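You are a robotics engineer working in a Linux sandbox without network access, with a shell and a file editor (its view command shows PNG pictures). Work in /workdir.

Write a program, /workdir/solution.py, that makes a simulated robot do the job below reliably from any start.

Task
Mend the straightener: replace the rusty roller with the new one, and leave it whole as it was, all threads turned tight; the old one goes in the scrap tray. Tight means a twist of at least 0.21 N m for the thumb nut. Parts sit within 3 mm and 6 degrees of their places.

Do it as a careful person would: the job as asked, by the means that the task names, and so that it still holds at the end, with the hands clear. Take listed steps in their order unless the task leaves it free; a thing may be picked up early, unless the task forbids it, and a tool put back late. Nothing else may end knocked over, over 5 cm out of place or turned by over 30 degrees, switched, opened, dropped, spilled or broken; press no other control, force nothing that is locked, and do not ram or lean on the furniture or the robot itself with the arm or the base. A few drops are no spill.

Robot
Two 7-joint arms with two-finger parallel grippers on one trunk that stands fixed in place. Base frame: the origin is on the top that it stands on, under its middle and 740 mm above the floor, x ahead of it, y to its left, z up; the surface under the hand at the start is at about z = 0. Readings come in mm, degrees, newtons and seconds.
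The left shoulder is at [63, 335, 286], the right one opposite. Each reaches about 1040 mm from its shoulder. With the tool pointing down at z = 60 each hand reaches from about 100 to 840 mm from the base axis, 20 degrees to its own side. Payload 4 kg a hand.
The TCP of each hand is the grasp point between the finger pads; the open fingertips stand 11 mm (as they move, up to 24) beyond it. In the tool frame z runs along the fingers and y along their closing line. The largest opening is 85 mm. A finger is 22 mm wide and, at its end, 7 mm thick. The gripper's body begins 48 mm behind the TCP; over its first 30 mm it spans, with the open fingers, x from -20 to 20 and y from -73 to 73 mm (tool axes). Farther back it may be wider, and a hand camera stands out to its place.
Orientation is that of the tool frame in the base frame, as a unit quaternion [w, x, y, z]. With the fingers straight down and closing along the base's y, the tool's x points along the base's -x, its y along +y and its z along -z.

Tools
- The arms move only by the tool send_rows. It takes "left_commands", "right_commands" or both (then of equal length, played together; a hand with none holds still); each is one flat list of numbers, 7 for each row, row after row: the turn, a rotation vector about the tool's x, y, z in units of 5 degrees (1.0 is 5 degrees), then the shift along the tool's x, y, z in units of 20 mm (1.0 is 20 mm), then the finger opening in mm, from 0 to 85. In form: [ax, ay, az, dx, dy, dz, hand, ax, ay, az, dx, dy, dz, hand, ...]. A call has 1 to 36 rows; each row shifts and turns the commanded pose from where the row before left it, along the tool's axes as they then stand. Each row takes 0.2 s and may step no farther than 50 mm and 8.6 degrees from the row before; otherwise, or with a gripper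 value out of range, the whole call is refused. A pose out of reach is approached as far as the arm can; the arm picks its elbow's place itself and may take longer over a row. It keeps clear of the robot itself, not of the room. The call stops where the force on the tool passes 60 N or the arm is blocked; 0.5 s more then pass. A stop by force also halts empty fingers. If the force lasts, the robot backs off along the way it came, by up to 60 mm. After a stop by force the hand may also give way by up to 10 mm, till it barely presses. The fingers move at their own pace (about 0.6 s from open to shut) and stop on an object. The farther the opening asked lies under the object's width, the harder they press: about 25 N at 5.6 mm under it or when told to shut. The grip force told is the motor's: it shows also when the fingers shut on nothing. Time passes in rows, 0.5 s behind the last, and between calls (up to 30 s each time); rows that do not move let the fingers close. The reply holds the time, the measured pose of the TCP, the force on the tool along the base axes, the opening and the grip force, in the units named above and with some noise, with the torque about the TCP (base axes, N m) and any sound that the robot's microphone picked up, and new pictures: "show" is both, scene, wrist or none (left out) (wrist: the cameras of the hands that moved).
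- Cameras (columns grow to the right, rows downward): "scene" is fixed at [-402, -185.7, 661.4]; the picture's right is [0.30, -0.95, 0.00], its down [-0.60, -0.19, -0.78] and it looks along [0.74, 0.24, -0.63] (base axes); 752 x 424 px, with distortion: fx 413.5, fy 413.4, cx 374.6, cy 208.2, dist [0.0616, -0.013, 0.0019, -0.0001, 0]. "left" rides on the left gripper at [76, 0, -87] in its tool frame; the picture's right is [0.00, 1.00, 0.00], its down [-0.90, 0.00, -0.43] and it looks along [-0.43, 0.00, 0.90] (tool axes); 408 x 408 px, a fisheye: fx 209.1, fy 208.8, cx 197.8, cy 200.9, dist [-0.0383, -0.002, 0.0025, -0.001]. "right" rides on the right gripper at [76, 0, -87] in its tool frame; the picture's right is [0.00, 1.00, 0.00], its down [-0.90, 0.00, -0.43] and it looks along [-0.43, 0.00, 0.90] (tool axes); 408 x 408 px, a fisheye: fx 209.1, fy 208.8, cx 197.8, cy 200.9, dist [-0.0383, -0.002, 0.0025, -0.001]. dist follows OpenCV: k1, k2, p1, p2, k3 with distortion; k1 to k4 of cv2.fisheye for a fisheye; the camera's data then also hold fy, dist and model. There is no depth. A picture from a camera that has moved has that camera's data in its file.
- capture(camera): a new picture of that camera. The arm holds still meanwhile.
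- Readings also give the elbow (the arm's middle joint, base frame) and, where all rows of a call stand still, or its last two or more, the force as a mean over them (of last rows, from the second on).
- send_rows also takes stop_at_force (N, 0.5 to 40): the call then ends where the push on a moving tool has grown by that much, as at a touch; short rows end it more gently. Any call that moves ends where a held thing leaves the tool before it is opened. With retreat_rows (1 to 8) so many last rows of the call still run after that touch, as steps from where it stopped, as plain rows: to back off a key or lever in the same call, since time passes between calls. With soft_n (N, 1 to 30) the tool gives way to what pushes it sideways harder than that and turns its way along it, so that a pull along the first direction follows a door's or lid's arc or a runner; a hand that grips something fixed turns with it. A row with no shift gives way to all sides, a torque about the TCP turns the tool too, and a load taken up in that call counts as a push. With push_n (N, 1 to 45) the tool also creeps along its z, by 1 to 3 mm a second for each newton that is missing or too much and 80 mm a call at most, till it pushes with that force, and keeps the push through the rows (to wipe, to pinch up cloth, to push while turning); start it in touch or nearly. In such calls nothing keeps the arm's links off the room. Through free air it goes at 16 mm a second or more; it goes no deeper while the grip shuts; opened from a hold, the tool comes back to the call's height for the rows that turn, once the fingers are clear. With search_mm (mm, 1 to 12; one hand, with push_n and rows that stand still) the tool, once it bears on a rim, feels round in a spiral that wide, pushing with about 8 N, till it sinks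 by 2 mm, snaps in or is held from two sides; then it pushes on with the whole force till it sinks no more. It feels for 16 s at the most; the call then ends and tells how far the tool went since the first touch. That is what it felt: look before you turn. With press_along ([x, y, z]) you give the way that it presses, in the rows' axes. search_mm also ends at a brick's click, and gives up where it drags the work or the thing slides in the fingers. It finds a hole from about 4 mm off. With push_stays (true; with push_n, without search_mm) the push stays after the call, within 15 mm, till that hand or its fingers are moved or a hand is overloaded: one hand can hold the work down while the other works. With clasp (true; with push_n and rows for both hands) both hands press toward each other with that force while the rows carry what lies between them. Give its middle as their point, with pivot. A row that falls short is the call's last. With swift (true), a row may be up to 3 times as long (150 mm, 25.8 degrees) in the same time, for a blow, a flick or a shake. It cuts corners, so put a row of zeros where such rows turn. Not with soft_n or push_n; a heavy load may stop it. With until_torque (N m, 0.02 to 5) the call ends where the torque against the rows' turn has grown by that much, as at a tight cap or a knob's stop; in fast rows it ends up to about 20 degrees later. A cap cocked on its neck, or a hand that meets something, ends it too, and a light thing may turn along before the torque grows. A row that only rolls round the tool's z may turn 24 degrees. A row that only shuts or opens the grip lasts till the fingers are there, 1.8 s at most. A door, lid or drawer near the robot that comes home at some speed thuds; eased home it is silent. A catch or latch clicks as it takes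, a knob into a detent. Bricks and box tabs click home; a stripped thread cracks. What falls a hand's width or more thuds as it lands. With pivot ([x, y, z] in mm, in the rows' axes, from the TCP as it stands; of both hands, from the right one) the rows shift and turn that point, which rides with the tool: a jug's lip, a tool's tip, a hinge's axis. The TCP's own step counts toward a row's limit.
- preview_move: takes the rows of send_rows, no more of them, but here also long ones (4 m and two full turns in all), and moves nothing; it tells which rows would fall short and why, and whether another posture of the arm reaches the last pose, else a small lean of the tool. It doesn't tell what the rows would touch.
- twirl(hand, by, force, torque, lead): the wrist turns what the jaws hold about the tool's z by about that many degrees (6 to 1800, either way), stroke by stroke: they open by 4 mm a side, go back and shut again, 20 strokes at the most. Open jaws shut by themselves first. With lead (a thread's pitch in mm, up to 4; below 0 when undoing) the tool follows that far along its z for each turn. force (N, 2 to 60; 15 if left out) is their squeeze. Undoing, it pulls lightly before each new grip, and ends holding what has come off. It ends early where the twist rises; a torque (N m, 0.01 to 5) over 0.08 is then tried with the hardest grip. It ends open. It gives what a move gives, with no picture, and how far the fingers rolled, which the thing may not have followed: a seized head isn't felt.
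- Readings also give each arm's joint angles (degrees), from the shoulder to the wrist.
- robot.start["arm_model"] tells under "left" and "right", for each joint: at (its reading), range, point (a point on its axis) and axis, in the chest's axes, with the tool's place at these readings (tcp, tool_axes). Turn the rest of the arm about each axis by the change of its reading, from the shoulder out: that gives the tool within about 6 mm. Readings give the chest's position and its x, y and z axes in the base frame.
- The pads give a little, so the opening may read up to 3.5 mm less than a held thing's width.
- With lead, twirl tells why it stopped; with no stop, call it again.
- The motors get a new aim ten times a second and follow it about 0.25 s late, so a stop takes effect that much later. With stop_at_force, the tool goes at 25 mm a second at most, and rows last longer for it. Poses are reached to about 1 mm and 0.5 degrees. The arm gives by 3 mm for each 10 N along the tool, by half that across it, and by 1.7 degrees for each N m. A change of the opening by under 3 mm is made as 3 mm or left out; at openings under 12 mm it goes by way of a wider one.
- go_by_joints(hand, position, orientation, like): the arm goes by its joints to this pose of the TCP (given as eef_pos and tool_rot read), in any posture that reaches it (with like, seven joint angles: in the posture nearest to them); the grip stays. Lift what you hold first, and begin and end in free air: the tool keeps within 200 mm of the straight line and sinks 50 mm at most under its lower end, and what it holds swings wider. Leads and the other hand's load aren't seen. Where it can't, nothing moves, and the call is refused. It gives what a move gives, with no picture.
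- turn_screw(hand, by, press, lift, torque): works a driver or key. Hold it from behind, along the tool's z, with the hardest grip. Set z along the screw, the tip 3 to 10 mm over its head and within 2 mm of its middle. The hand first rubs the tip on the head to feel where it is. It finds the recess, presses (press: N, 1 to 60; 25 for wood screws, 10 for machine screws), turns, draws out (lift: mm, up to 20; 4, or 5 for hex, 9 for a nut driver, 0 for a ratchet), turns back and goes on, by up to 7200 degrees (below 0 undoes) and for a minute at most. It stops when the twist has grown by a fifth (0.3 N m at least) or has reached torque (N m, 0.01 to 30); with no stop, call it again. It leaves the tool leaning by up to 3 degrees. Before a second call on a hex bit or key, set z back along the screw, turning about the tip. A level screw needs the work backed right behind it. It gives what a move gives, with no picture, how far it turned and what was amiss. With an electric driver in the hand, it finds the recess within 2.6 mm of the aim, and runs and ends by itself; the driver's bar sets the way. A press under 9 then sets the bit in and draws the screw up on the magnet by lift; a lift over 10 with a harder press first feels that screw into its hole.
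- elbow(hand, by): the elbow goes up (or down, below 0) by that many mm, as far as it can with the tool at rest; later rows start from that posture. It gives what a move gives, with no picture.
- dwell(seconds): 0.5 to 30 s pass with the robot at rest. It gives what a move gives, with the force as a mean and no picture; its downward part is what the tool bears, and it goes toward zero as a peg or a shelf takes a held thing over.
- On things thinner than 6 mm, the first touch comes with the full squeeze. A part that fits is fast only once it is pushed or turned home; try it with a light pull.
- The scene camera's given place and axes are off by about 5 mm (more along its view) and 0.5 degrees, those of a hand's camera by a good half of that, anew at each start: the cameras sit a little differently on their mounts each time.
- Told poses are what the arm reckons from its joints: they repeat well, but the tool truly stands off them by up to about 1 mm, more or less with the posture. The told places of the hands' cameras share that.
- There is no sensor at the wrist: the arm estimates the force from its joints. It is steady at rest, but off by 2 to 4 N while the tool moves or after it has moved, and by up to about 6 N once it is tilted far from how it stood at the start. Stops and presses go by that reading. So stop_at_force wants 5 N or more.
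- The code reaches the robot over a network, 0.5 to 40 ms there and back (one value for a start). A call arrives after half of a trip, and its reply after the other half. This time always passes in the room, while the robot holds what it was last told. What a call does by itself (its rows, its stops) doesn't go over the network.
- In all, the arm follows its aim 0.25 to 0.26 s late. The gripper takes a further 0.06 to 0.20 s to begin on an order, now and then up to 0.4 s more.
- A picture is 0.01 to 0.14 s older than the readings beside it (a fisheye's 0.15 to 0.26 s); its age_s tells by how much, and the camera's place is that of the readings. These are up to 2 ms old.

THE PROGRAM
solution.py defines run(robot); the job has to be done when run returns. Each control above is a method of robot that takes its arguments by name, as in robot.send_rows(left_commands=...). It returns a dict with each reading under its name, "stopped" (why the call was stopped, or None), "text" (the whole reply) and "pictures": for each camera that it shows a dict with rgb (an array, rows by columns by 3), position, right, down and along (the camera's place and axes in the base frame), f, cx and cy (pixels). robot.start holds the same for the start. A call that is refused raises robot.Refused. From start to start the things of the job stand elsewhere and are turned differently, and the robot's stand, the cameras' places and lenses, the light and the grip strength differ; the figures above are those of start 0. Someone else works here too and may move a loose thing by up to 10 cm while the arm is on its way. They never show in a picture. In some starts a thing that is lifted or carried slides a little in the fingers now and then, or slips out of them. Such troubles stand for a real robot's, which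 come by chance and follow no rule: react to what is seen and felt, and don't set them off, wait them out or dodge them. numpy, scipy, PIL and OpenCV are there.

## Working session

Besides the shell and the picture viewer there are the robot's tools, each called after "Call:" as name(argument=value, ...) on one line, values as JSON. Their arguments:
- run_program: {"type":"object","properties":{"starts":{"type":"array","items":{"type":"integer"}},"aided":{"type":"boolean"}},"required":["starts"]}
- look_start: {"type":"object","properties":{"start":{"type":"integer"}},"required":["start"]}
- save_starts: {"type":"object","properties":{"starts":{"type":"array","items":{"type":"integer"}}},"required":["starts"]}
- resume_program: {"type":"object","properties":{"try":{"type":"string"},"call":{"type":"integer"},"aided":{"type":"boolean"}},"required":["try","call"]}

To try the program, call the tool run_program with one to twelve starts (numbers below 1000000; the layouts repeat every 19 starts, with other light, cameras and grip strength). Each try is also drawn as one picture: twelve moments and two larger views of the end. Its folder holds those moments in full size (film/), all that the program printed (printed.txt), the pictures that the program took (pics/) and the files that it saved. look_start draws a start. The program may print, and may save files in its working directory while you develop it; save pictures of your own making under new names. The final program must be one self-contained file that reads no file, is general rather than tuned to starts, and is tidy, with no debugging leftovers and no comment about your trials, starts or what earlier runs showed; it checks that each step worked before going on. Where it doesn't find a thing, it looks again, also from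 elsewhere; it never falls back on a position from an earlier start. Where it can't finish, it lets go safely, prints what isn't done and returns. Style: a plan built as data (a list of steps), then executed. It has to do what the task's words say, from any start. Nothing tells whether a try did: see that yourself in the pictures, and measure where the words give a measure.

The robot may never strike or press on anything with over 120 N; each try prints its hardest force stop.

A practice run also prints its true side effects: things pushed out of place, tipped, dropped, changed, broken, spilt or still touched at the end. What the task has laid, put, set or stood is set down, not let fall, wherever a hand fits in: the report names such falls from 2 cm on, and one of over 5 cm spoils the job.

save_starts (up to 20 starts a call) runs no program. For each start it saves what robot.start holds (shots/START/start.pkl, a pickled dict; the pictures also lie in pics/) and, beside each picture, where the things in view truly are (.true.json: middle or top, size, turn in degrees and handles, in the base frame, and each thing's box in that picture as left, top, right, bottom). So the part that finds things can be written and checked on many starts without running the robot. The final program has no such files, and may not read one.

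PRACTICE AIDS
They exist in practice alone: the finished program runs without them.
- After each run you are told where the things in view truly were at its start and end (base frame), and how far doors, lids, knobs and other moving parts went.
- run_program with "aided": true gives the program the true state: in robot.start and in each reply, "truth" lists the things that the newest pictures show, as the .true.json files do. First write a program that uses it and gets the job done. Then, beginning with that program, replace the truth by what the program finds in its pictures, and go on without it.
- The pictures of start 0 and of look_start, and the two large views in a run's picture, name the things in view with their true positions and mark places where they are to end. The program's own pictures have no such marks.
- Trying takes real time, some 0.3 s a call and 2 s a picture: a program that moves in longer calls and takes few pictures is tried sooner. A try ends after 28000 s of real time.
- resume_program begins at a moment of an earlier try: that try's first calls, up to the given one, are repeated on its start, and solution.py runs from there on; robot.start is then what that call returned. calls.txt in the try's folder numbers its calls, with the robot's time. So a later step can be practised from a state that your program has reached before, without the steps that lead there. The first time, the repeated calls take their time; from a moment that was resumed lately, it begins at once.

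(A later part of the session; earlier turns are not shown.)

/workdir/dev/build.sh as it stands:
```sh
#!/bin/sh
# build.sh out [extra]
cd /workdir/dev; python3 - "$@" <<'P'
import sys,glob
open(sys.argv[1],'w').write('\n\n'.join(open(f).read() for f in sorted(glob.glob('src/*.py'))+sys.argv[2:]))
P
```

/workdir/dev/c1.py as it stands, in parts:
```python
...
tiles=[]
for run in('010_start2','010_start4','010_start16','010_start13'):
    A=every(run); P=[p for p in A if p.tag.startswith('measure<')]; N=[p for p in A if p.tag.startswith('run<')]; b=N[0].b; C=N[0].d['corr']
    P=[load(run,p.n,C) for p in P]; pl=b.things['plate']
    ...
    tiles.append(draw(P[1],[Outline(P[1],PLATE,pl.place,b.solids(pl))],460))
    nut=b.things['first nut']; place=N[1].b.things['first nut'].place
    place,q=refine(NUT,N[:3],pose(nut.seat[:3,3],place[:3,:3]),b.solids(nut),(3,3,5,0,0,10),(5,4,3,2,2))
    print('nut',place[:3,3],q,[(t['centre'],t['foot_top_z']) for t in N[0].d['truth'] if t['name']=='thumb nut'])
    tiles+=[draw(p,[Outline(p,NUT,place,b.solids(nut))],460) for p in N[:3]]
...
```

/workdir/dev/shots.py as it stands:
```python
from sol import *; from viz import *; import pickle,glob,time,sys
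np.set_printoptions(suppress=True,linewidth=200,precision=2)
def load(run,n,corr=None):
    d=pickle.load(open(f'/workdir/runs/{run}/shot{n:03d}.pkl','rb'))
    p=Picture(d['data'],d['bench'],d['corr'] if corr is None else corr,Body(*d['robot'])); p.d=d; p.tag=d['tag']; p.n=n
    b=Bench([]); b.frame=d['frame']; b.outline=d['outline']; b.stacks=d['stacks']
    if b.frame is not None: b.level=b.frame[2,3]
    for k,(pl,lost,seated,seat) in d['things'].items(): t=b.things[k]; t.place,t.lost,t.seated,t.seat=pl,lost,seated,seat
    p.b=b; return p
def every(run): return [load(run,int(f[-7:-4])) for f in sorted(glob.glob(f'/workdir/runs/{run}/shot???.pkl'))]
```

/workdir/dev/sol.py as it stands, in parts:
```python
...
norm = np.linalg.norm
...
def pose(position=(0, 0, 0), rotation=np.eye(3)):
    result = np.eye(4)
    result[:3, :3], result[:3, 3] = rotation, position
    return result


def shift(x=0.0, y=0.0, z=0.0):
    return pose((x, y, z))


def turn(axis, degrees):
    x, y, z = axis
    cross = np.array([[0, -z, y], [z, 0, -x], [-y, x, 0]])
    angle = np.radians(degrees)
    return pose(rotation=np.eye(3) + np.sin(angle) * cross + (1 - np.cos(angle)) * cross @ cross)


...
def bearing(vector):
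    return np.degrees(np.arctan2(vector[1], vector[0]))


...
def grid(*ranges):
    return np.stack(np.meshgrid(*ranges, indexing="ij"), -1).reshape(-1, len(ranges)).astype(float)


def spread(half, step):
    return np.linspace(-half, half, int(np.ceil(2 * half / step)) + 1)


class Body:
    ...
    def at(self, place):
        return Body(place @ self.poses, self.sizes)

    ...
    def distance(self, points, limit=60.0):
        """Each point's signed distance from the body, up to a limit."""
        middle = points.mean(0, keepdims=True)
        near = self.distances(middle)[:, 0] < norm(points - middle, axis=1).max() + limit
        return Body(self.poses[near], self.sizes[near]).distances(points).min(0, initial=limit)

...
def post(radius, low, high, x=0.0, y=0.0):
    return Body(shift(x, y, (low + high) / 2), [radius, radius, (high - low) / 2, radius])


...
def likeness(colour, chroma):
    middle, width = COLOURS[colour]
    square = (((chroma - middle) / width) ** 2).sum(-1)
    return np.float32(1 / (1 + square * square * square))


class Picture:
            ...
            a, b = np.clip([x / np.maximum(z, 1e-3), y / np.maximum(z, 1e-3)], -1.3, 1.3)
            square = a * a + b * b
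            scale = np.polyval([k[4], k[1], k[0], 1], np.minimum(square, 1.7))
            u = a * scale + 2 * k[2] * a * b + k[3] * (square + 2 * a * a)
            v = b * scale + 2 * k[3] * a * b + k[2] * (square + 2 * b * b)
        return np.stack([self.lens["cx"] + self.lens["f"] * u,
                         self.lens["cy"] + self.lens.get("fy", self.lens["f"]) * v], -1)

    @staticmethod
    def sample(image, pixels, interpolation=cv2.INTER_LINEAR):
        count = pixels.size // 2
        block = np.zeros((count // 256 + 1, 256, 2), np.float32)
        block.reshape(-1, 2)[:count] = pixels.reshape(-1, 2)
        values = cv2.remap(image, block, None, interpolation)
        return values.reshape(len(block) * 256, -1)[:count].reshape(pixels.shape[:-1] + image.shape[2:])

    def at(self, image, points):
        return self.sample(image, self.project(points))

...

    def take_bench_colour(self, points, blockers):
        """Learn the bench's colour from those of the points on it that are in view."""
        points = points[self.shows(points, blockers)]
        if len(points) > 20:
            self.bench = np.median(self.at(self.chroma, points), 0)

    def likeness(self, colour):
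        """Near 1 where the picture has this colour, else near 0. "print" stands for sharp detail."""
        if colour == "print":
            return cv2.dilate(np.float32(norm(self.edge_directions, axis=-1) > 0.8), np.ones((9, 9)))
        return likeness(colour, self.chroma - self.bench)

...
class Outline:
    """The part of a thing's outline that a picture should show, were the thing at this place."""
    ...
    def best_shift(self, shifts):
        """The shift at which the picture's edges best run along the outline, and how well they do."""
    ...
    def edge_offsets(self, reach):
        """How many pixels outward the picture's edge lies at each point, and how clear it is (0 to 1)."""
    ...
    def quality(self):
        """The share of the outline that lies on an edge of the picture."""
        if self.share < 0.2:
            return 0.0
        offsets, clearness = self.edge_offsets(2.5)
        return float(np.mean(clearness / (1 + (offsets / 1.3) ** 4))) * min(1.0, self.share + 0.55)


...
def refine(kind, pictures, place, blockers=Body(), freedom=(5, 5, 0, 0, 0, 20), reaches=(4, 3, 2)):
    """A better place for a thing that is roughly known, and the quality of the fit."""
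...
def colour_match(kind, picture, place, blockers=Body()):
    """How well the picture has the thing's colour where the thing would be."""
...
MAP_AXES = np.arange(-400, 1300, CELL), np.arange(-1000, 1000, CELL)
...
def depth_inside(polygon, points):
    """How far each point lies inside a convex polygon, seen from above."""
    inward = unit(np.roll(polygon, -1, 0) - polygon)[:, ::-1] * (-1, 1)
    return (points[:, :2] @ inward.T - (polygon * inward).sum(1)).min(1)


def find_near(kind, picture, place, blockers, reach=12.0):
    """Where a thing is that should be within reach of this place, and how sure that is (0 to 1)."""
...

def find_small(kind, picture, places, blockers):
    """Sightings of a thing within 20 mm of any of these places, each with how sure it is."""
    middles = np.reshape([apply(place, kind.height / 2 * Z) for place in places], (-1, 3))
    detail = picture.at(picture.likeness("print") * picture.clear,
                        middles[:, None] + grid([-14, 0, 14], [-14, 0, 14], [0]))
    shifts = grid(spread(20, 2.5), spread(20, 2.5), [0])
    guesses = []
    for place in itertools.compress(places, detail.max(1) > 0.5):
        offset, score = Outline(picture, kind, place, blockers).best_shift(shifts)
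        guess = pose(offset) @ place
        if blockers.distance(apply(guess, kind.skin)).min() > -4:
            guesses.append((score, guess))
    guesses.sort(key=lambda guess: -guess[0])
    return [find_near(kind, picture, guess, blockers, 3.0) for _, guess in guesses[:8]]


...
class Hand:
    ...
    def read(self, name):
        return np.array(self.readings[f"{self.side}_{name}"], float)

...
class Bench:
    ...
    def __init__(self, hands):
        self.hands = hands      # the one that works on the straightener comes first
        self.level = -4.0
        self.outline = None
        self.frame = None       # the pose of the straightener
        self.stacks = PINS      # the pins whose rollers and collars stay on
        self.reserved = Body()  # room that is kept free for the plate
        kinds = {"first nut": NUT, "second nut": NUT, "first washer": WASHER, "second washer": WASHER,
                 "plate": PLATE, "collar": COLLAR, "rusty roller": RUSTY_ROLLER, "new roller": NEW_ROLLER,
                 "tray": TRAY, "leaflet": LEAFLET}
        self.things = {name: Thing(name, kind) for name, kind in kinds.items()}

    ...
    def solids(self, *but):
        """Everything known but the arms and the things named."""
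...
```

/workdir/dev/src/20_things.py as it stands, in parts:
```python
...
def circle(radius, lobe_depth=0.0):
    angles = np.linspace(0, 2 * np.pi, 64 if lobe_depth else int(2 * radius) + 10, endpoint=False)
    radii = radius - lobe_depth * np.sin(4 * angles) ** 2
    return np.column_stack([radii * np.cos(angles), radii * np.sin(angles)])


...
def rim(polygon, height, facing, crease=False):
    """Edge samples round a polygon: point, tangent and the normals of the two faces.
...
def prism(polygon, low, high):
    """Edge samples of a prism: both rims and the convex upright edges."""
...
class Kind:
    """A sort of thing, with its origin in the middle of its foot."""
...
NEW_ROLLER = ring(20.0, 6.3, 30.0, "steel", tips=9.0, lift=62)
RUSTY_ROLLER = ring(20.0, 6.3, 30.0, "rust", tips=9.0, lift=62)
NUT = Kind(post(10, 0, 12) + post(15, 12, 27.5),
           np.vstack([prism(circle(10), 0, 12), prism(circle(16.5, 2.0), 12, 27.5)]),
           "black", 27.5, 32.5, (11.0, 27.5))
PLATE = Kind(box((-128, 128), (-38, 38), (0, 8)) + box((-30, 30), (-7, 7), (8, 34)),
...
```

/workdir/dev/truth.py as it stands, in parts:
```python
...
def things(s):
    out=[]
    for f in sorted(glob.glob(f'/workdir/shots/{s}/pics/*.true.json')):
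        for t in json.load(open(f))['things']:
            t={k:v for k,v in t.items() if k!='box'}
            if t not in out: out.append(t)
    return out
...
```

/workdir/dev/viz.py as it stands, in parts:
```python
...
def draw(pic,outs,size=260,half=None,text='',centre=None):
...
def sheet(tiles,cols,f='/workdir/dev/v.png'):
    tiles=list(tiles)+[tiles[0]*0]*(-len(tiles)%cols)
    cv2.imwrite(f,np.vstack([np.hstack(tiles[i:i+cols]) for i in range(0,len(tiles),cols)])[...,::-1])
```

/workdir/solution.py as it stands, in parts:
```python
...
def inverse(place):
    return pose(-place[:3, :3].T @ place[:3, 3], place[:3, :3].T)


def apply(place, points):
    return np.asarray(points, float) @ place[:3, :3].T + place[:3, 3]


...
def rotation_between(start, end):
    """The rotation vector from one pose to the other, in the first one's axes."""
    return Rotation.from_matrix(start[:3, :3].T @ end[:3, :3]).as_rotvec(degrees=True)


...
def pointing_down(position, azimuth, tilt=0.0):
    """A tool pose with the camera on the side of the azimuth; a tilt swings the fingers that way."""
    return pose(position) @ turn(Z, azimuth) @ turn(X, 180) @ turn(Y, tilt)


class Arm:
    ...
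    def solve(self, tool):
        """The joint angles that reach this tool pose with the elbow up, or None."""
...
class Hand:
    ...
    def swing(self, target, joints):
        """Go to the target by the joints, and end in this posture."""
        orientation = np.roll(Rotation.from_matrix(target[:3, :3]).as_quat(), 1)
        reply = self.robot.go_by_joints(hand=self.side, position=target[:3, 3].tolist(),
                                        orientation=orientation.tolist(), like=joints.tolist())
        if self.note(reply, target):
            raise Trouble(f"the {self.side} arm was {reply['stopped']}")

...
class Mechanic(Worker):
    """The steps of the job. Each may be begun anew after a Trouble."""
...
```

View /workdir/dev/v.png

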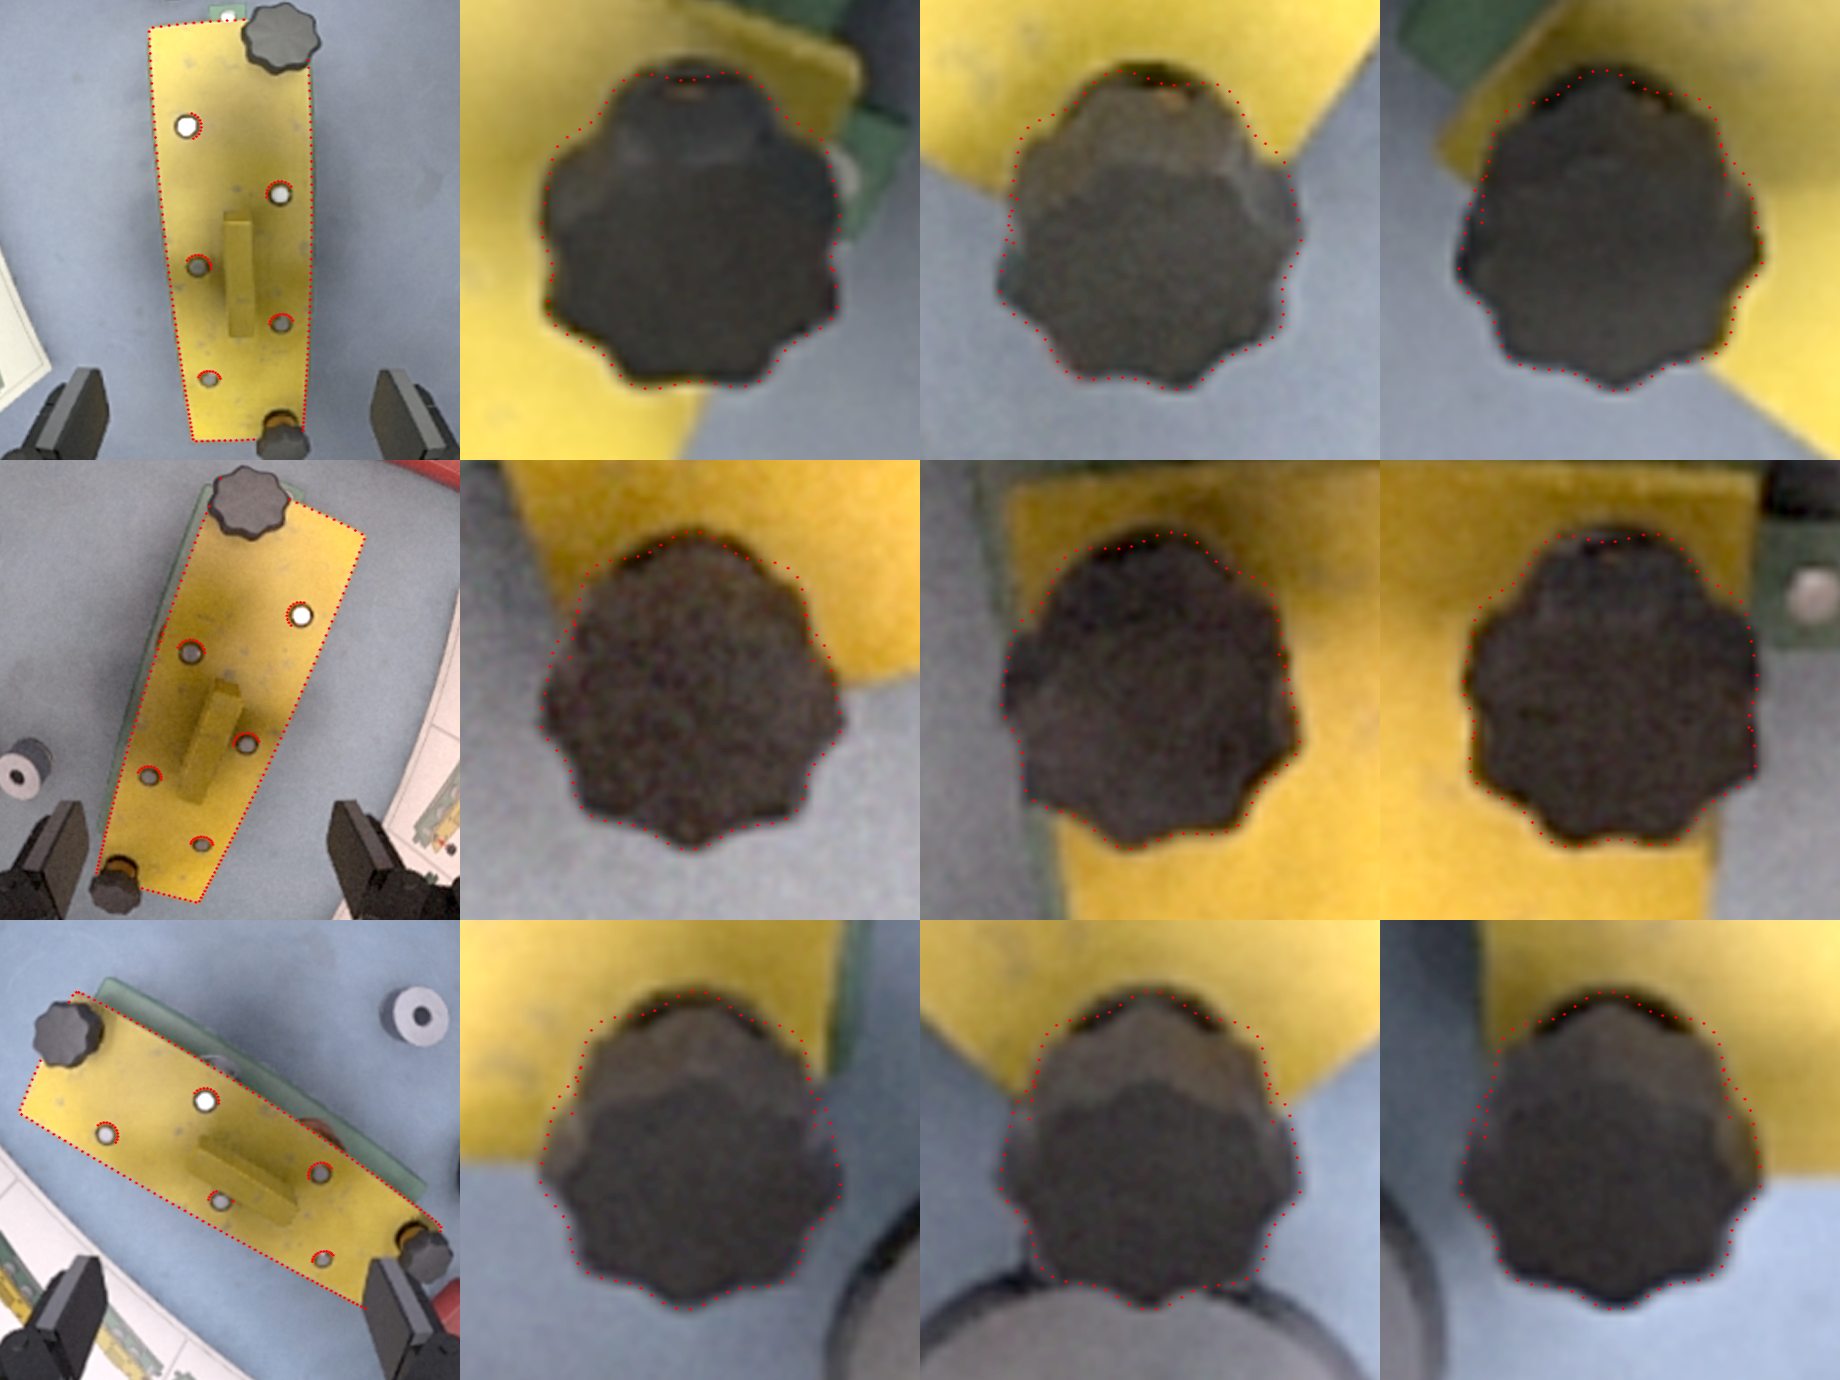

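```bash
cd /workdir/dev; sed -e 's/left hand would fall short: row . (row .: the arm would meet//; s/no clear posture reaches the last pose from here//' ../runs/011_start13/printed.txt | cut -c1-150; cat > c2.py <<'E'
from shots import *
tiles=[]
for run in('010_start2','010_start4','010_start16','010_start13'):
    A=every(run); M=[p for p in A if p.tag.startswith('run<')]
    for nm,N in(('first nut',M[:3]),('second nut',M[3:6])):
        if not N: continue
        b=N[0].b; nut=b.things[nm]; place=N[1].b.things[nm].place
        t=min((t for t in N[0].d['truth'] if t['name']=='thumb nut'),key=lambda t:norm(t['centre'][:2]-place[:2,3]))
        K=Kind(NUT.body,rim(circle(16.5,2.0),27.5,1),'black',27.5)
        place=pose([*nut.seat[:2,3],t['foot_top_z'][1]-30],place[:3,:3])
        place,q=refine(K,N,place,b.solids(nut),(3,3,5,0,0,10),(4,3,2,2))
        print(run,place[:3,3]+[0,0,27.5],round(q,2),t['centre'],t['foot_top_z'],t['size'],t['yaw'],bearing(place[:3,0]).round(),np.median(np.concatenate([Outline(p,K,place).edge_offsets(2)[0] for p in N])).round(2))
    p=[p for p in A if p.tag.startswith('measure<')]
    for p in p[1:3]:
        p=load(run,p.n,M[0].d['corr']); nut=max((b.things[n] for n in('first nut','second nut')),key=lambda n:norm(n.seat[:3,3]-p.eye))
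        t=min((t for t in A[0].d['truth']+p.d['truth'] if t['name']=='thumb nut'),key=lambda t:norm(t['centre'][:2]-nut.seat[:2,3]))
        pl=shift(*nut.seat[:2,3],t['centre'][2]-13.8)@turn(Z,t['yaw'])
        tiles.append(draw(p,[Outline(p,NUT,pl)],460))
sheet(tiles,4)
E
python3 c2.py
```

```text
  #1 81.4 l go run<run [164.7, -130.3, 140.1] [-1.8, -1.0, -1.0] 0.25 46.4 [74, 32, -4, 96, 3, 52, 124] 
  #2 82.2 r go run<run [316.6, -635.9, 499.7] [-0.8, -1.9, 0.1] 0.0 85.3 [-48, 6, 3, 65, 0, 98, 0] 
-50 -95  the other arm; short by 52.0 mm and 0.0 degrees; )
-50 -110  the other arm; short by 38.0 mm and 0.0 degrees; )
-50 -125  the robot's body; short by 41.0 mm and 0.0 degrees; )
-50 -140  the robot's body; short by 41.0 mm and 0.0 degrees; )
-50 -155  the robot's body; short by 38.0 mm and 0.0 degrees; )
-50 -170  the other arm; short by 23.0 mm and 0.0 degrees; )
-50 -190  the robot's body; short by 26.0 mm and 0.0 degrees; ; it does with the tool turned by [-10.0, 11.0, 0.0] degrees about the base axes)
-50 -210  the robot's body; short by 32.0 mm and 0.0 degrees; ; it does with the tool turned by [-28.0, -11.0, 0.0] degrees about the base axes)
  #11 84.3 r go run<run [445.9, -789.6, 299.7] [0.5, -0.9, 0.9] -0.07 85.3 [-50, 34, 1, 62, -1, 75, 0] 
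-50 -95  the other arm; short by 52.0 mm and 0.0 degrees; )
-50 -110  the other arm; short by 38.0 mm and 0.0 degrees; )
-50 -125  the robot's body; short by 41.0 mm and 0.0 degrees; )
-50 -140  the robot's body; short by 41.0 mm and 0.0 degrees; )
-50 -155  the robot's body; short by 38.0 mm and 0.0 degrees; )
-50 -170  the other arm; short by 23.0 mm and 0.0 degrees; )
-50 -190  the robot's body; short by 26.0 mm and 0.0 degrees; ; it does with the tool turned by [-10.0, 11.0, 0.0] degrees about the base axes)
-50 -210  the robot's body; short by 32.0 mm and 0.0 degrees; ; it does with the tool turned by [-28.0, -11.0, 0.0] degrees about the base axes)
  #20 87.2 r go run<run [-31.1, -841.6, 330.5] [1.0, 0.0, 0.3] -0.21 85.3 [-99, 21, 3, 76, -2, 72, 2] 
-100 -95  the other arm; short by 42.0 mm and 0.0 degrees; )
-100 -110  the robot's body; short by 38.0 mm and 0.0 degrees; )
-100 -125  the robot's body; short by 41.0 mm and 0.0 degrees; )
-100 -140  the robot's body; short by 41.0 mm and 0.0 degrees; )
-100 -155  the robot's body; short by 38.0 mm and 0.0 degrees; )
-100 -170  the robot's body; short by 23.0 mm and 0.0 degrees; )
-100 -190  the robot's body; short by 25.0 mm and 0.0 degrees; ; it does with the tool turned by [-10.0, 11.0, 0.0] degrees about the base axes)
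-100 -210  the robot's body; short by 29.0 mm and 0.0 degrees; ; it does with the tool turned by [-28.0, -11.0, 0.0] degrees about the base axes)
  #29 89.1 r go run<run [-260.2, -739.1, 330.3] [0.3, 0.8, 0.5] 0.12 85.3 [-127, 21, 2, 76, -1, 72, 1] 
-128 -95  the other arm; short by 39.0 mm and 0.0 degrees; )
-128 -110  the other arm; short by 38.0 mm and 0.0 degrees; )
-128 -125  the robot's body; short by 41.0 mm and 0.0 degrees; )
-128 -140  the robot's body; short by 41.0 mm and 0.0 degrees; )
-128 -155  the robot's body; short by 38.0 mm and 0.0 degrees; )
-128 -170  the robot's body; short by 23.0 mm and 0.0 degrees; )
-128 -190  the robot's body; short by 25.0 mm and 0.0 degrees; ; it does with the tool turned by [-10.0, 11.0, 0.0] degrees about the base axes)
-128 -210  the robot's body; short by 28.0 mm and 0.0 degrees; ; it does with the tool turned by [-28.0, -11.0, 0.0] degrees about the base axes)
cpu 0.1
010_start2 [286.92  -6.26  90.83] 0.97 [286.0, -7.0, 81.0] [67.0, 95.0] [33.0, 33.0, 28.0] -87.0 -87.0 0.03
010_start2 [ 298.2  -230.26   92.71] 0.97 [297.0, -231.0, 83.0] [69.0, 97.0] [33.0, 33.0, 28.0] 127.0 -53.0 0.09
010_start4 [237.99 180.51  87.82] 0.97 [238.0, 180.0, 77.0] [64.0, 91.0] [33.0, 33.0, 28.0] 60.0 -75.0 0.16
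010_start4 [187.38 -37.68  87.03] 0.96 [187.0, -38.0, 77.0] [63.0, 91.0] [33.0, 33.0, 28.0] -103.0 -102.0 0.21
010_start16 [123.52  13.41  94.61] 0.9 [124.0, 14.0, 84.0] [71.0, 98.0] [33.0, 33.0, 28.0] -37.0 -37.0 -0.06
010_start16 [ 298.4  -126.44   93.51] 0.97 [299.0, -126.0, 83.0] [69.0, 97.0] [33.0, 33.0, 28.0] -39.0 -39.0 0.06
010_start13 [165.62 -29.86  90.41] 0.98 [166.0, -29.0, 81.0] [67.0, 95.0] [33.0, 33.0, 28.0] -137.0 -92.0 0.13
```

View /workdir/dev/v.png

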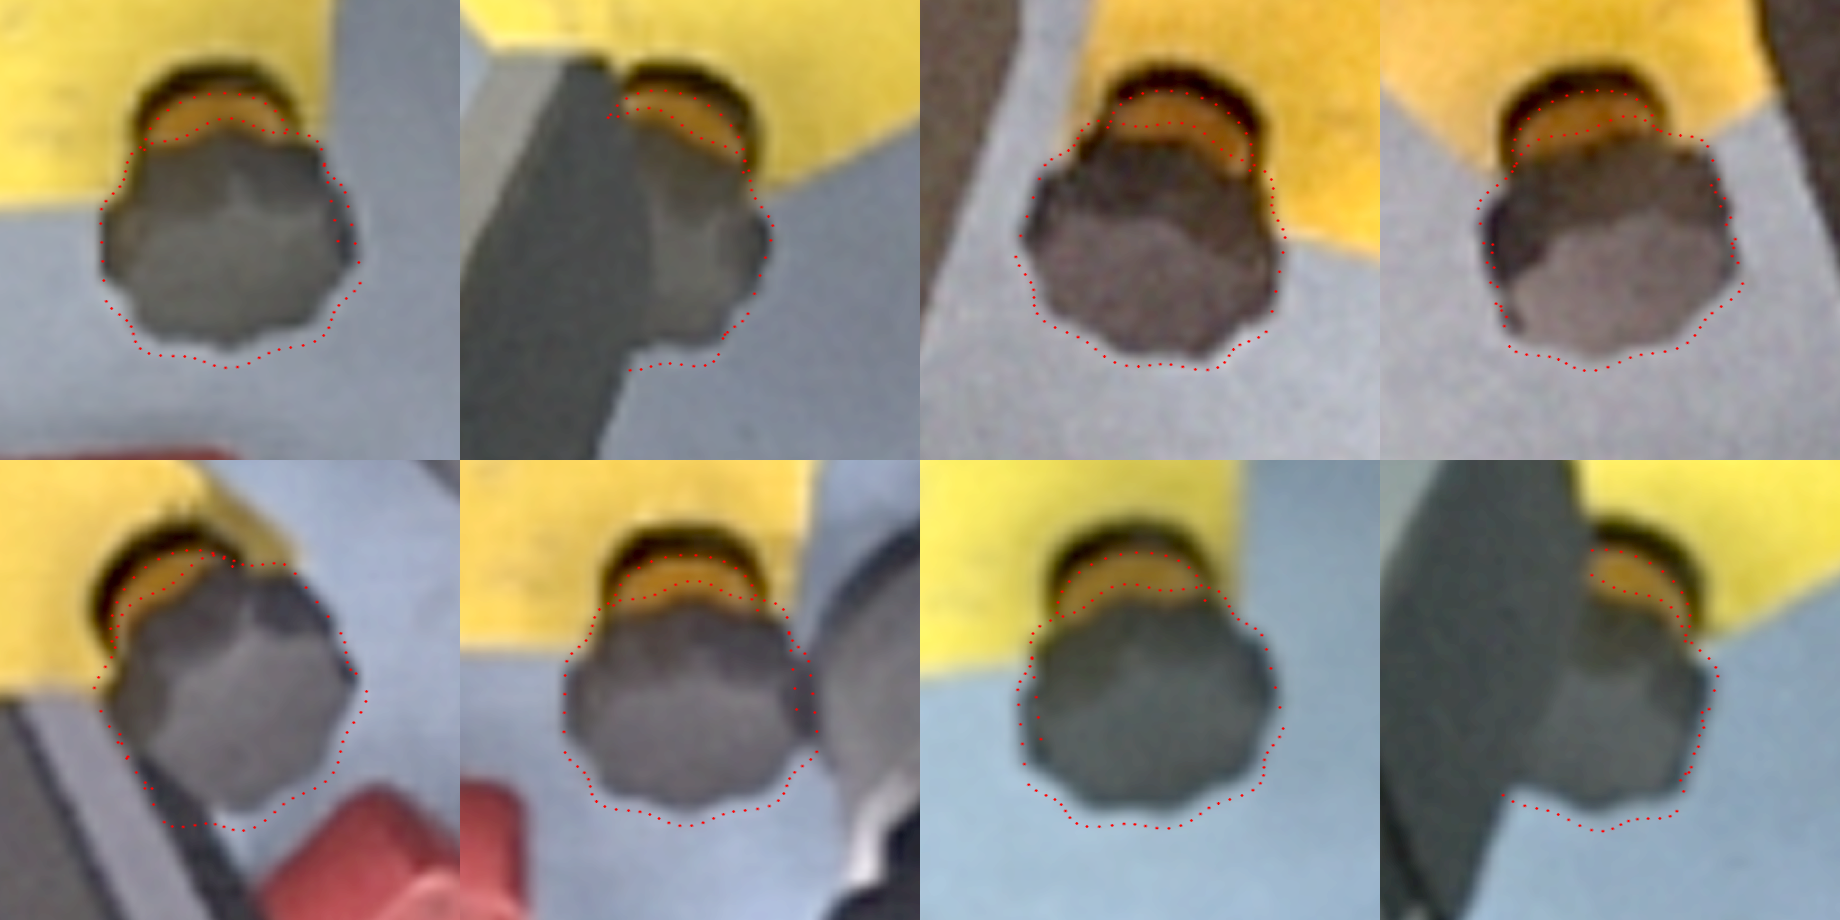

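```bash
cd /workdir/dev; grep -h -E "found|large" ../runs/010_start{2,4,16}/printed.txt; cat > x2.py <<'E'
import re
def run(robot):
    m=Mechanic(robot); L,R=m.hands; L.opening=46
    def prev(h,poses):
        rows=[];aim=h.aim
        for step in poses:
            rows += [*rotation_between(aim, step) / 5, *(inverse(aim) @ step)[:3, 3] / 20, h.opening]; aim=step
        return robot.preview_move(**{h.side+'_commands':np.round(rows,5).tolist()})['text']
    t=pointing_down((200,-150,140),0); L.swing(t,L.arm.solve(t))
    def probe(d,z,tilt,offs,c=R.arm.foot):
        out=[]
        for o in offs:
            u=apply(turn(Z,d),X)
            s=prev(L,[pointing_down(c+240*u+z*Z,d+o,tilt),pointing_down(c+50*u+z*Z,d+o,tilt)])
            k=re.findall(r'row (\d): ([^;]*); short by ([\d.]+) mm and ([\d.]+)',s)
            out.append('%d:%s'%(o,'ok' if not k else '%.0f%s'%(50+float(k[-1][2]),'B' if 'body' in k[-1][1] else 'A' if 'other' in k[-1][1] else k[-1][1])+('!' if len(k)>1 else '')))
        print('dir',d,'z',z,'tilt',tilt,*out)
    O=(-120,-90,-70,-50,-35,-20,0,20,35,50,70)
    for tilt in(0,-4,-8,-15): probe(51,100,tilt,O)
    probe(51,30,0,O); probe(51,30,-15,O); probe(51,30,-30,O); probe(90,100,0,O);probe(15,100,0,O)
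    probe(0,30,0,(-180,-90,0),np.zeros(3));probe(0,100,0,(-180,-90,0),np.zeros(3))
    for az,r,z in((-128,520,330),(-10,520,330)):
        t=pointing_down(apply(turn(Z,az),(r,0,z))+R.arm.foot,az,10); R.swing(t,R.arm.solve(t))
        for tilt in(0,-8): probe(51,100,tilt,O)
E
./build.sh ../solution.py x2.py debug.py
```

```text
    large yellow [ 313.3  -116.01   55.5 ] 92.9 sure 0.69
    large yellow [ 316.57 -115.03   55.5 ] -87.5 sure 0.80
    large paper [ 613.24 -182.98    6.7 ] -78.1 sure 0.81
    found leaflet [ 613.24 -182.98    6.7 ] err [-1.76  1.02 11.7 ] tilt 0
    large red [313.86 220.74   6.7 ] 94.3 sure 0.88
    found tray [313.86 220.74   6.7 ] 
    found new roller [ 355.53 -295.71    6.7 ] err [ 0.53  5.29 11.7 ] tilt 0
    large yellow [234.47  66.45  55.5 ] 77.0 sure 0.71
    large yellow [232.1   67.89  55.5 ] -102.8 sure 0.77
    large paper [505.42 -34.63 -19.01] -94.4 sure 0.82
    found leaflet [505.42 -34.63 -19.01] err [ 9.42  0.37 -9.01] tilt 0
    large red [366.3  323.25 -19.01] 90.1 sure 0.88
    found tray [366.3  323.25 -19.01] 
    found new roller [ 97.41  -0.25 -19.01] err [-0.59  0.75 -9.01] tilt 0
    large yellow [224.37 -41.34  55.5 ] -38.8 sure 0.96
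    large yellow [227.6  -41.57  55.5 ] -39.1 sure 0.80
    large paper [430.54 100.09   8.22] -54.6 sure 0.92
    found leaflet [430.54 100.09   8.22] err [ 6.54 -5.91 11.22] tilt 0
    large red [ 39.55 179.65   8.22] 141.8 sure 0.58
    found tray [ 39.55 179.65   8.22] 
    found new roller [ 546.57 -100.91    8.22] err [306.57 -21.91  -8.78] tilt 0
```

Call:
resume_program(try="010_start13", call=32)

```text
start 13: the program ran to its end; ended at 88 s after 130 calls; force stops 1, the hardest at 68 N; side effects: none; picture: runs/012_start13/film.png
truly, at the start (base frame, mm): roller middle [202.0, -75.0, 28.0], turned -101.0 degrees; roller middle [188.0, -148.0, 28.0], turned -101.0 degrees; roller middle [174.0, -220.0, 28.0], turned -101.0 degrees; roller middle [246.0, -214.0, 8.0], turned 102.0 degrees; roller middle [138.0, -176.0, 28.0], turned -101.0 degrees; bridge plate middle [166.0, -144.0, 70.0], turned -101.0 degrees; black washer middle [166.0, -29.0, 63.0], turned -101.0 degrees; black washer middle [124.0, -250.0, 63.0], turned -101.0 degrees; thumb nut middle [166.0, -29.0, 81.0], turned -137.0 degrees; thumb nut middle [124.0, -250.0, 80.0], turned -101.0 degrees; rusty roller middle [152.0, -103.0, 28.0], turned -101.0 degrees; scrap top [328.0, 166.0, -3.0], turned -67.0 degrees; leaflet middle [434.0, -276.0, 126.0], turned -114.0 degrees; scrap tray middle [328.0, 166.0, 11.0], turned -67.0 degrees
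truly, at the end (base frame, mm): roller middle [202.0, -75.0, 28.0], turned -101.0 degrees; roller middle [188.0, -148.0, 28.0], turned -101.0 degrees; roller middle [174.0, -220.0, 28.0], turned -101.0 degrees; roller middle [246.0, -214.0, 8.0], turned 102.0 degrees; roller middle [138.0, -176.0, 28.0], turned -101.0 degrees; bridge plate middle [166.0, -144.0, 70.0], turned -101.0 degrees; black washer middle [124.0, -250.0, 63.0], turned -101.0 degrees; thumb nut middle [166.0, -29.0, 81.0], turned -137.0 degrees; thumb nut middle [124.0, -250.0, 80.0], turned -101.0 degrees; rusty roller middle [152.0, -103.0, 28.0], turned -101.0 degrees; scrap top [328.0, 166.0, -3.0], turned -67.0 degrees; leaflet middle [434.0, -276.0, 126.0], turned -114.0 degrees; scrap tray middle [328.0, 166.0, 11.0], turned -67.0 degrees
8.5 l go run<run [200.0, -150.1, 140.3] [-2.5, -1.8, -1.7] 0.26 46.4 [74, 35, 0, 90, 0, 55, -73] 
dir 51 z 100 tilt 0 -120:126A -90:123B -70:123B -50:106A -35:108A -20:114B 0:112A 20:114B 35:109A 50:105A 70:133B
dir 51 z 100 tilt -4 -120:124A -90:123B -70:120B -50:102B -35:103B -20:106B 0:103B 20:106B 35:103B 50:95A 70:133B
dir 51 z 100 tilt -8 -120:121A -90:123B -70:117B -50:98B -35:98B -20:99B 0:96B 20:99B 35:97B 50:93B 70:133B
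dir 51 z 100 tilt -15 -120:129B -90:123B -70:111B -50:95B -35:89B -20:89B 0:86B 20:89B 35:89B 50:87B 70:130B
dir 51 z 30 tilt 0 -120:120A -90:123B -70:123B -50:114A -35:114A -20:114A 0:114A 20:114A 35:114A 50:114A 70:127B
dir 51 z 30 tilt -15 -120:132A -90:123B -70:111B -50:95B -35:89B -20:89B 0:86B 20:89B 35:89B 50:87B 70:127B
dir 51 z 30 tilt -30 -120:138B -90:118B -70:103B -50:86B -35:80B -20:72B 0:63B 20:68B 35:75B 50:83B 70:99B
dir 90 z 100 tilt 0 -120:124A -90:120B -70:118B -50:103B -35:105B -20:111A 0:110B 20:164B 35:238B 50:66B 70:82B
dir 15 z 100 tilt 0 -120:120A -90:126B -70:126B -50:109A -35:109A -20:114B 0:112B 20:114B 35:109A 50:103A 70:124B
dir 0 z 30 tilt 0 -180:108B -90:98B 0:69B
dir 0 z 100 tilt 0 -180:90B -90:71B 0:ok
  #107 83.1 r go run<run [-260.1, -739.4, 329.8] [0.5, -1.2, -0.7] -0.06 85.3 [-127, 22, 2, 76, -1, 72, 1] 
dir 51 z 100 tilt 0 -120:120A -90:123B -70:123B -50:106B -35:103B -20:111B 0:109B 20:111B 35:106B 50:100B 70:133B
dir 51 z 100 tilt -8 -120:121A -90:123B -70:117B -50:98B -35:96B -20:99B 0:96B 20:99B 35:97B 50:92B 70:133B
  #130 88.2 r go run<run [485.9, -557.0, 331.1] [0.1, 2.1, 1.1] -0.14 85.3 [-28, 14, 2, 87, -3, 66, 9] {'stopped': 'stopped (right hand): the force on the tool passed its limit at 68 N (the readings are from after the stop); the commanded pose is now the measured one', 'stops so far': '1, the hardest at 68 N', 'stopped (right hand)
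Traceback (most recent call last):
  File "solution.py", line 1387, in run
    try: _run(_Spy(robot))
         ~~~~^^^^^^^^^^^^^
  File "solution.py", line 1321, in run
    t=pointing_down(apply(turn(Z,az),(r,0,z))+R.arm.foot,az,10); R.swing(t,R.arm.solve(t))
                                                                 ~~~~~~~^^^^^^^^^^^^^^^^^^
  File "solution.py", line 802, in swing
    raise Trouble(f"the {self.side} arm was {reply['stopped']}")
<run_path>.Trouble: the right arm was stopped (right hand): the force on the tool passed its limit at 68 N (the readings are from after the stop); the commanded pose is now the measured one

cpu 0.2
```

```bash
cd /workdir/dev; python3 - <<'E'
s=open('src/20_things.py').read()
s=s.replace('''NUT = Kind(post(10, 0, 12) + post(15, 12, 27.5),
           np.vstack([prism(circle(10), 0, 12), prism(circle(16.5, 2.0), 12, 27.5)]),
           "black", 27.5, 32.5, (11.0, 27.5))''','''NUT = Kind(post(10, 0, 14) + post(14.8, 14, 24),
           np.vstack([prism(circle(10), 0, 14), prism(circle(16.5, 2.0), 14, 24)]),
           "black", 24.0, 32.5, (9.0, 24.0))''')
open('src/20_things.py','w').write(s)
s=open('src/40_finding.py').read()
a=s.index('def find_small')
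s=s[:a]+'''def guesses_in(picture, kind, places, blockers):
    """The few best matches of a thing's outline within 20 mm of any of these places."""
    middles = np.reshape([apply(place, kind.height / 2 * Z) for place in places], (-1, 3))
    detail = picture.at(picture.likeness("print") * picture.clear,
                        middles[:, None] + grid([-14, 0, 14], [-14, 0, 14], [0]))
    worth_trying = (detail.max(1) > 0.5) & (picture.scale(middles) * kind.width > 9)
    shifts = grid(spread(20, 2.5), spread(20, 2.5), [0])
    guesses = []
    for place in itertools.compress(places, worth_trying):
        offset, score = Outline(picture, kind, place, blockers).best_shift(shifts)
        guess = pose(offset) @ place
        if score > 0.3 and blockers.distance(apply(guess, kind.skin)).min() > -4:
            guesses.append((score, guess))
    return [guess for _, guess in sorted(guesses, key=lambda each: -each[0])[:4]]


def find_small(kind, pictures, places, blockers):
    """Where near any of these places a small part most likely is, and how sure that is (0 to 1)."""
    best = None, 0.0
    for source in pictures:
        for guess in guesses_in(source, kind, places, blockers):
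            found = [find_near(kind, picture, guess, blockers, 9.0) for picture in pictures]
            weights = np.array([(Outline(picture, kind, guess, blockers).share * picture.scale(guess[:3, 3])) ** 2
                                for picture in pictures])
            votes = weights * [sure for _, sure in found] / (weights.sum() + (4 / kind.width) ** 2)
            if votes.sum() > best[1]:
                best = found[votes.argmax()][0], votes.sum()
        if best[1] > 0.75:
            break
    return best
'''
open('src/40_finding.py','w').write(s)
s=open('src/30_vision.py').read()
s=s.replace('''    @staticmethod
    def sample''','''    def scale(self, points):
        """About how many pixels a mm takes up at the points."""
        return self.lens["f"] / norm(points - self.eye, axis=-1)

    @staticmethod
    def sample''')
a=s.index('    def take_bench_colour'); b=s.index('    def likeness(self')
s=s[:a]+s[b:]
open('src/30_vision.py','w').write(s)
E
./build.sh sol.py; cat > c3.py <<'E'
from shots import *
tiles=[]
for run in('010_start2','010_start4','010_start16','010_start13'):
    A=every(run); M=[p for p in A if p.tag.startswith('run<')]; b=M[0].b
    for nm,N in(('first nut',M[:3]),('second nut',M[3:6])):
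        if not N: continue
        nut=b.things[nm]; out=[]
        for K in (Kind(NUT.body,rim(circle(16.5,2.0),24,1),'black',24),NUT):
          for V in (N,N[::2]):
            place,q=max((refine(K,V,nut.seat@shift(z=2)@turn(Z,a),b.solids(nut),(2,2,3,0,0,20),(4,3,2,2)) for a in(0,15,30)),key=lambda r:r[1]); out+=[place[:3,3]-nut.seat[:3,3],round(q,2)]
        print(run,*out)
    P=[load(run,p.n,M[0].d['corr'] if p.d['camera']==M[0].d['camera'] else None) for p in A[:10]][::-1]
    r=b.things['new roller']; cells = grid(*(axis[::5] for axis in MAP_AXES), [b.level]); places = [pose(cell) for cell in cells[depth_inside(b.outline, cells) > -20]]
    t=time.time(); pl,q=find_small(NEW_ROLLER,P,places,b.solids(r)); print(pl[:3,3],q,time.time()-t)
    for p in P:
        x,q=find_near(NEW_ROLLER,p,pl,b.solids(r),9); o=Outline(p,NEW_ROLLER,x,b.solids(r))
        tiles.append(draw(p,[o],190,text='%.2f q%.2f c%.2f s%.2f'%(q,o.quality(),colour_match(NEW_ROLLER,p,x,b.solids(r)),o.share)))
sheet(tiles,10)
E
python3 c3.py
```

```text
010_start2 [-1.15 -0.06 -0.26] 0.97 [-1.18 -0.03 -0.29] 0.96 [-1.18 -0.05 -0.77] 0.82 [-1.18 -0.05 -0.76] 0.85
010_start2 [ 0.52 -0.27  1.61] 0.97 [ 0.43 -0.23  1.68] 0.97 [ 0.5 -0.2  1.1] 0.85 [ 0.43 -0.2   1.15] 0.85
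[ 355.27 -299.8    -5.4 ] 0.8714536368693094 2.5364320278167725
010_start4 [ 0.67 -0.12  0.17] 0.97 [ 0.68 -0.11  0.23] 0.97 [ 0.68 -0.12 -0.25] 0.78 [ 0.64 -0.11 -0.25] 0.77
010_start4 [-0.6   0.2  -0.54] 0.96 [-0.75  0.21 -0.37] 0.96 [-0.55  0.2  -1.04] 0.79 [-0.73  0.24 -0.86] 0.78
[98.24 -1.41 -8.8 ] 0.9063992642097705 2.1025309562683105
010_start16 [-0.53 -0.87  0.86] 0.89 [-0.53 -0.92  0.87] 0.94 [-0.44 -0.73  0.63] 0.86 [-0.46 -0.83  0.63] 0.89
010_start16 [ 0.41  0.42 -0.22] 0.97 [ 0.64  0.36 -0.3 ] 0.96 [ 0.38  0.43 -0.65] 0.78 [ 0.68  0.41 -0.71] 0.78
[ 104.16 -117.38   -2.7 ] 0.8363004151241443 2.669506549835205
010_start13 [0.21 0.17 0.24] 0.98 [0.13 0.16 0.34] 0.98 [ 0.23  0.18 -0.14] 0.8 [ 0.14  0.18 -0.08] 0.79
[ 246.93 -214.52   -6.3 ] 0.8969690607363101 2.220679759979248
```

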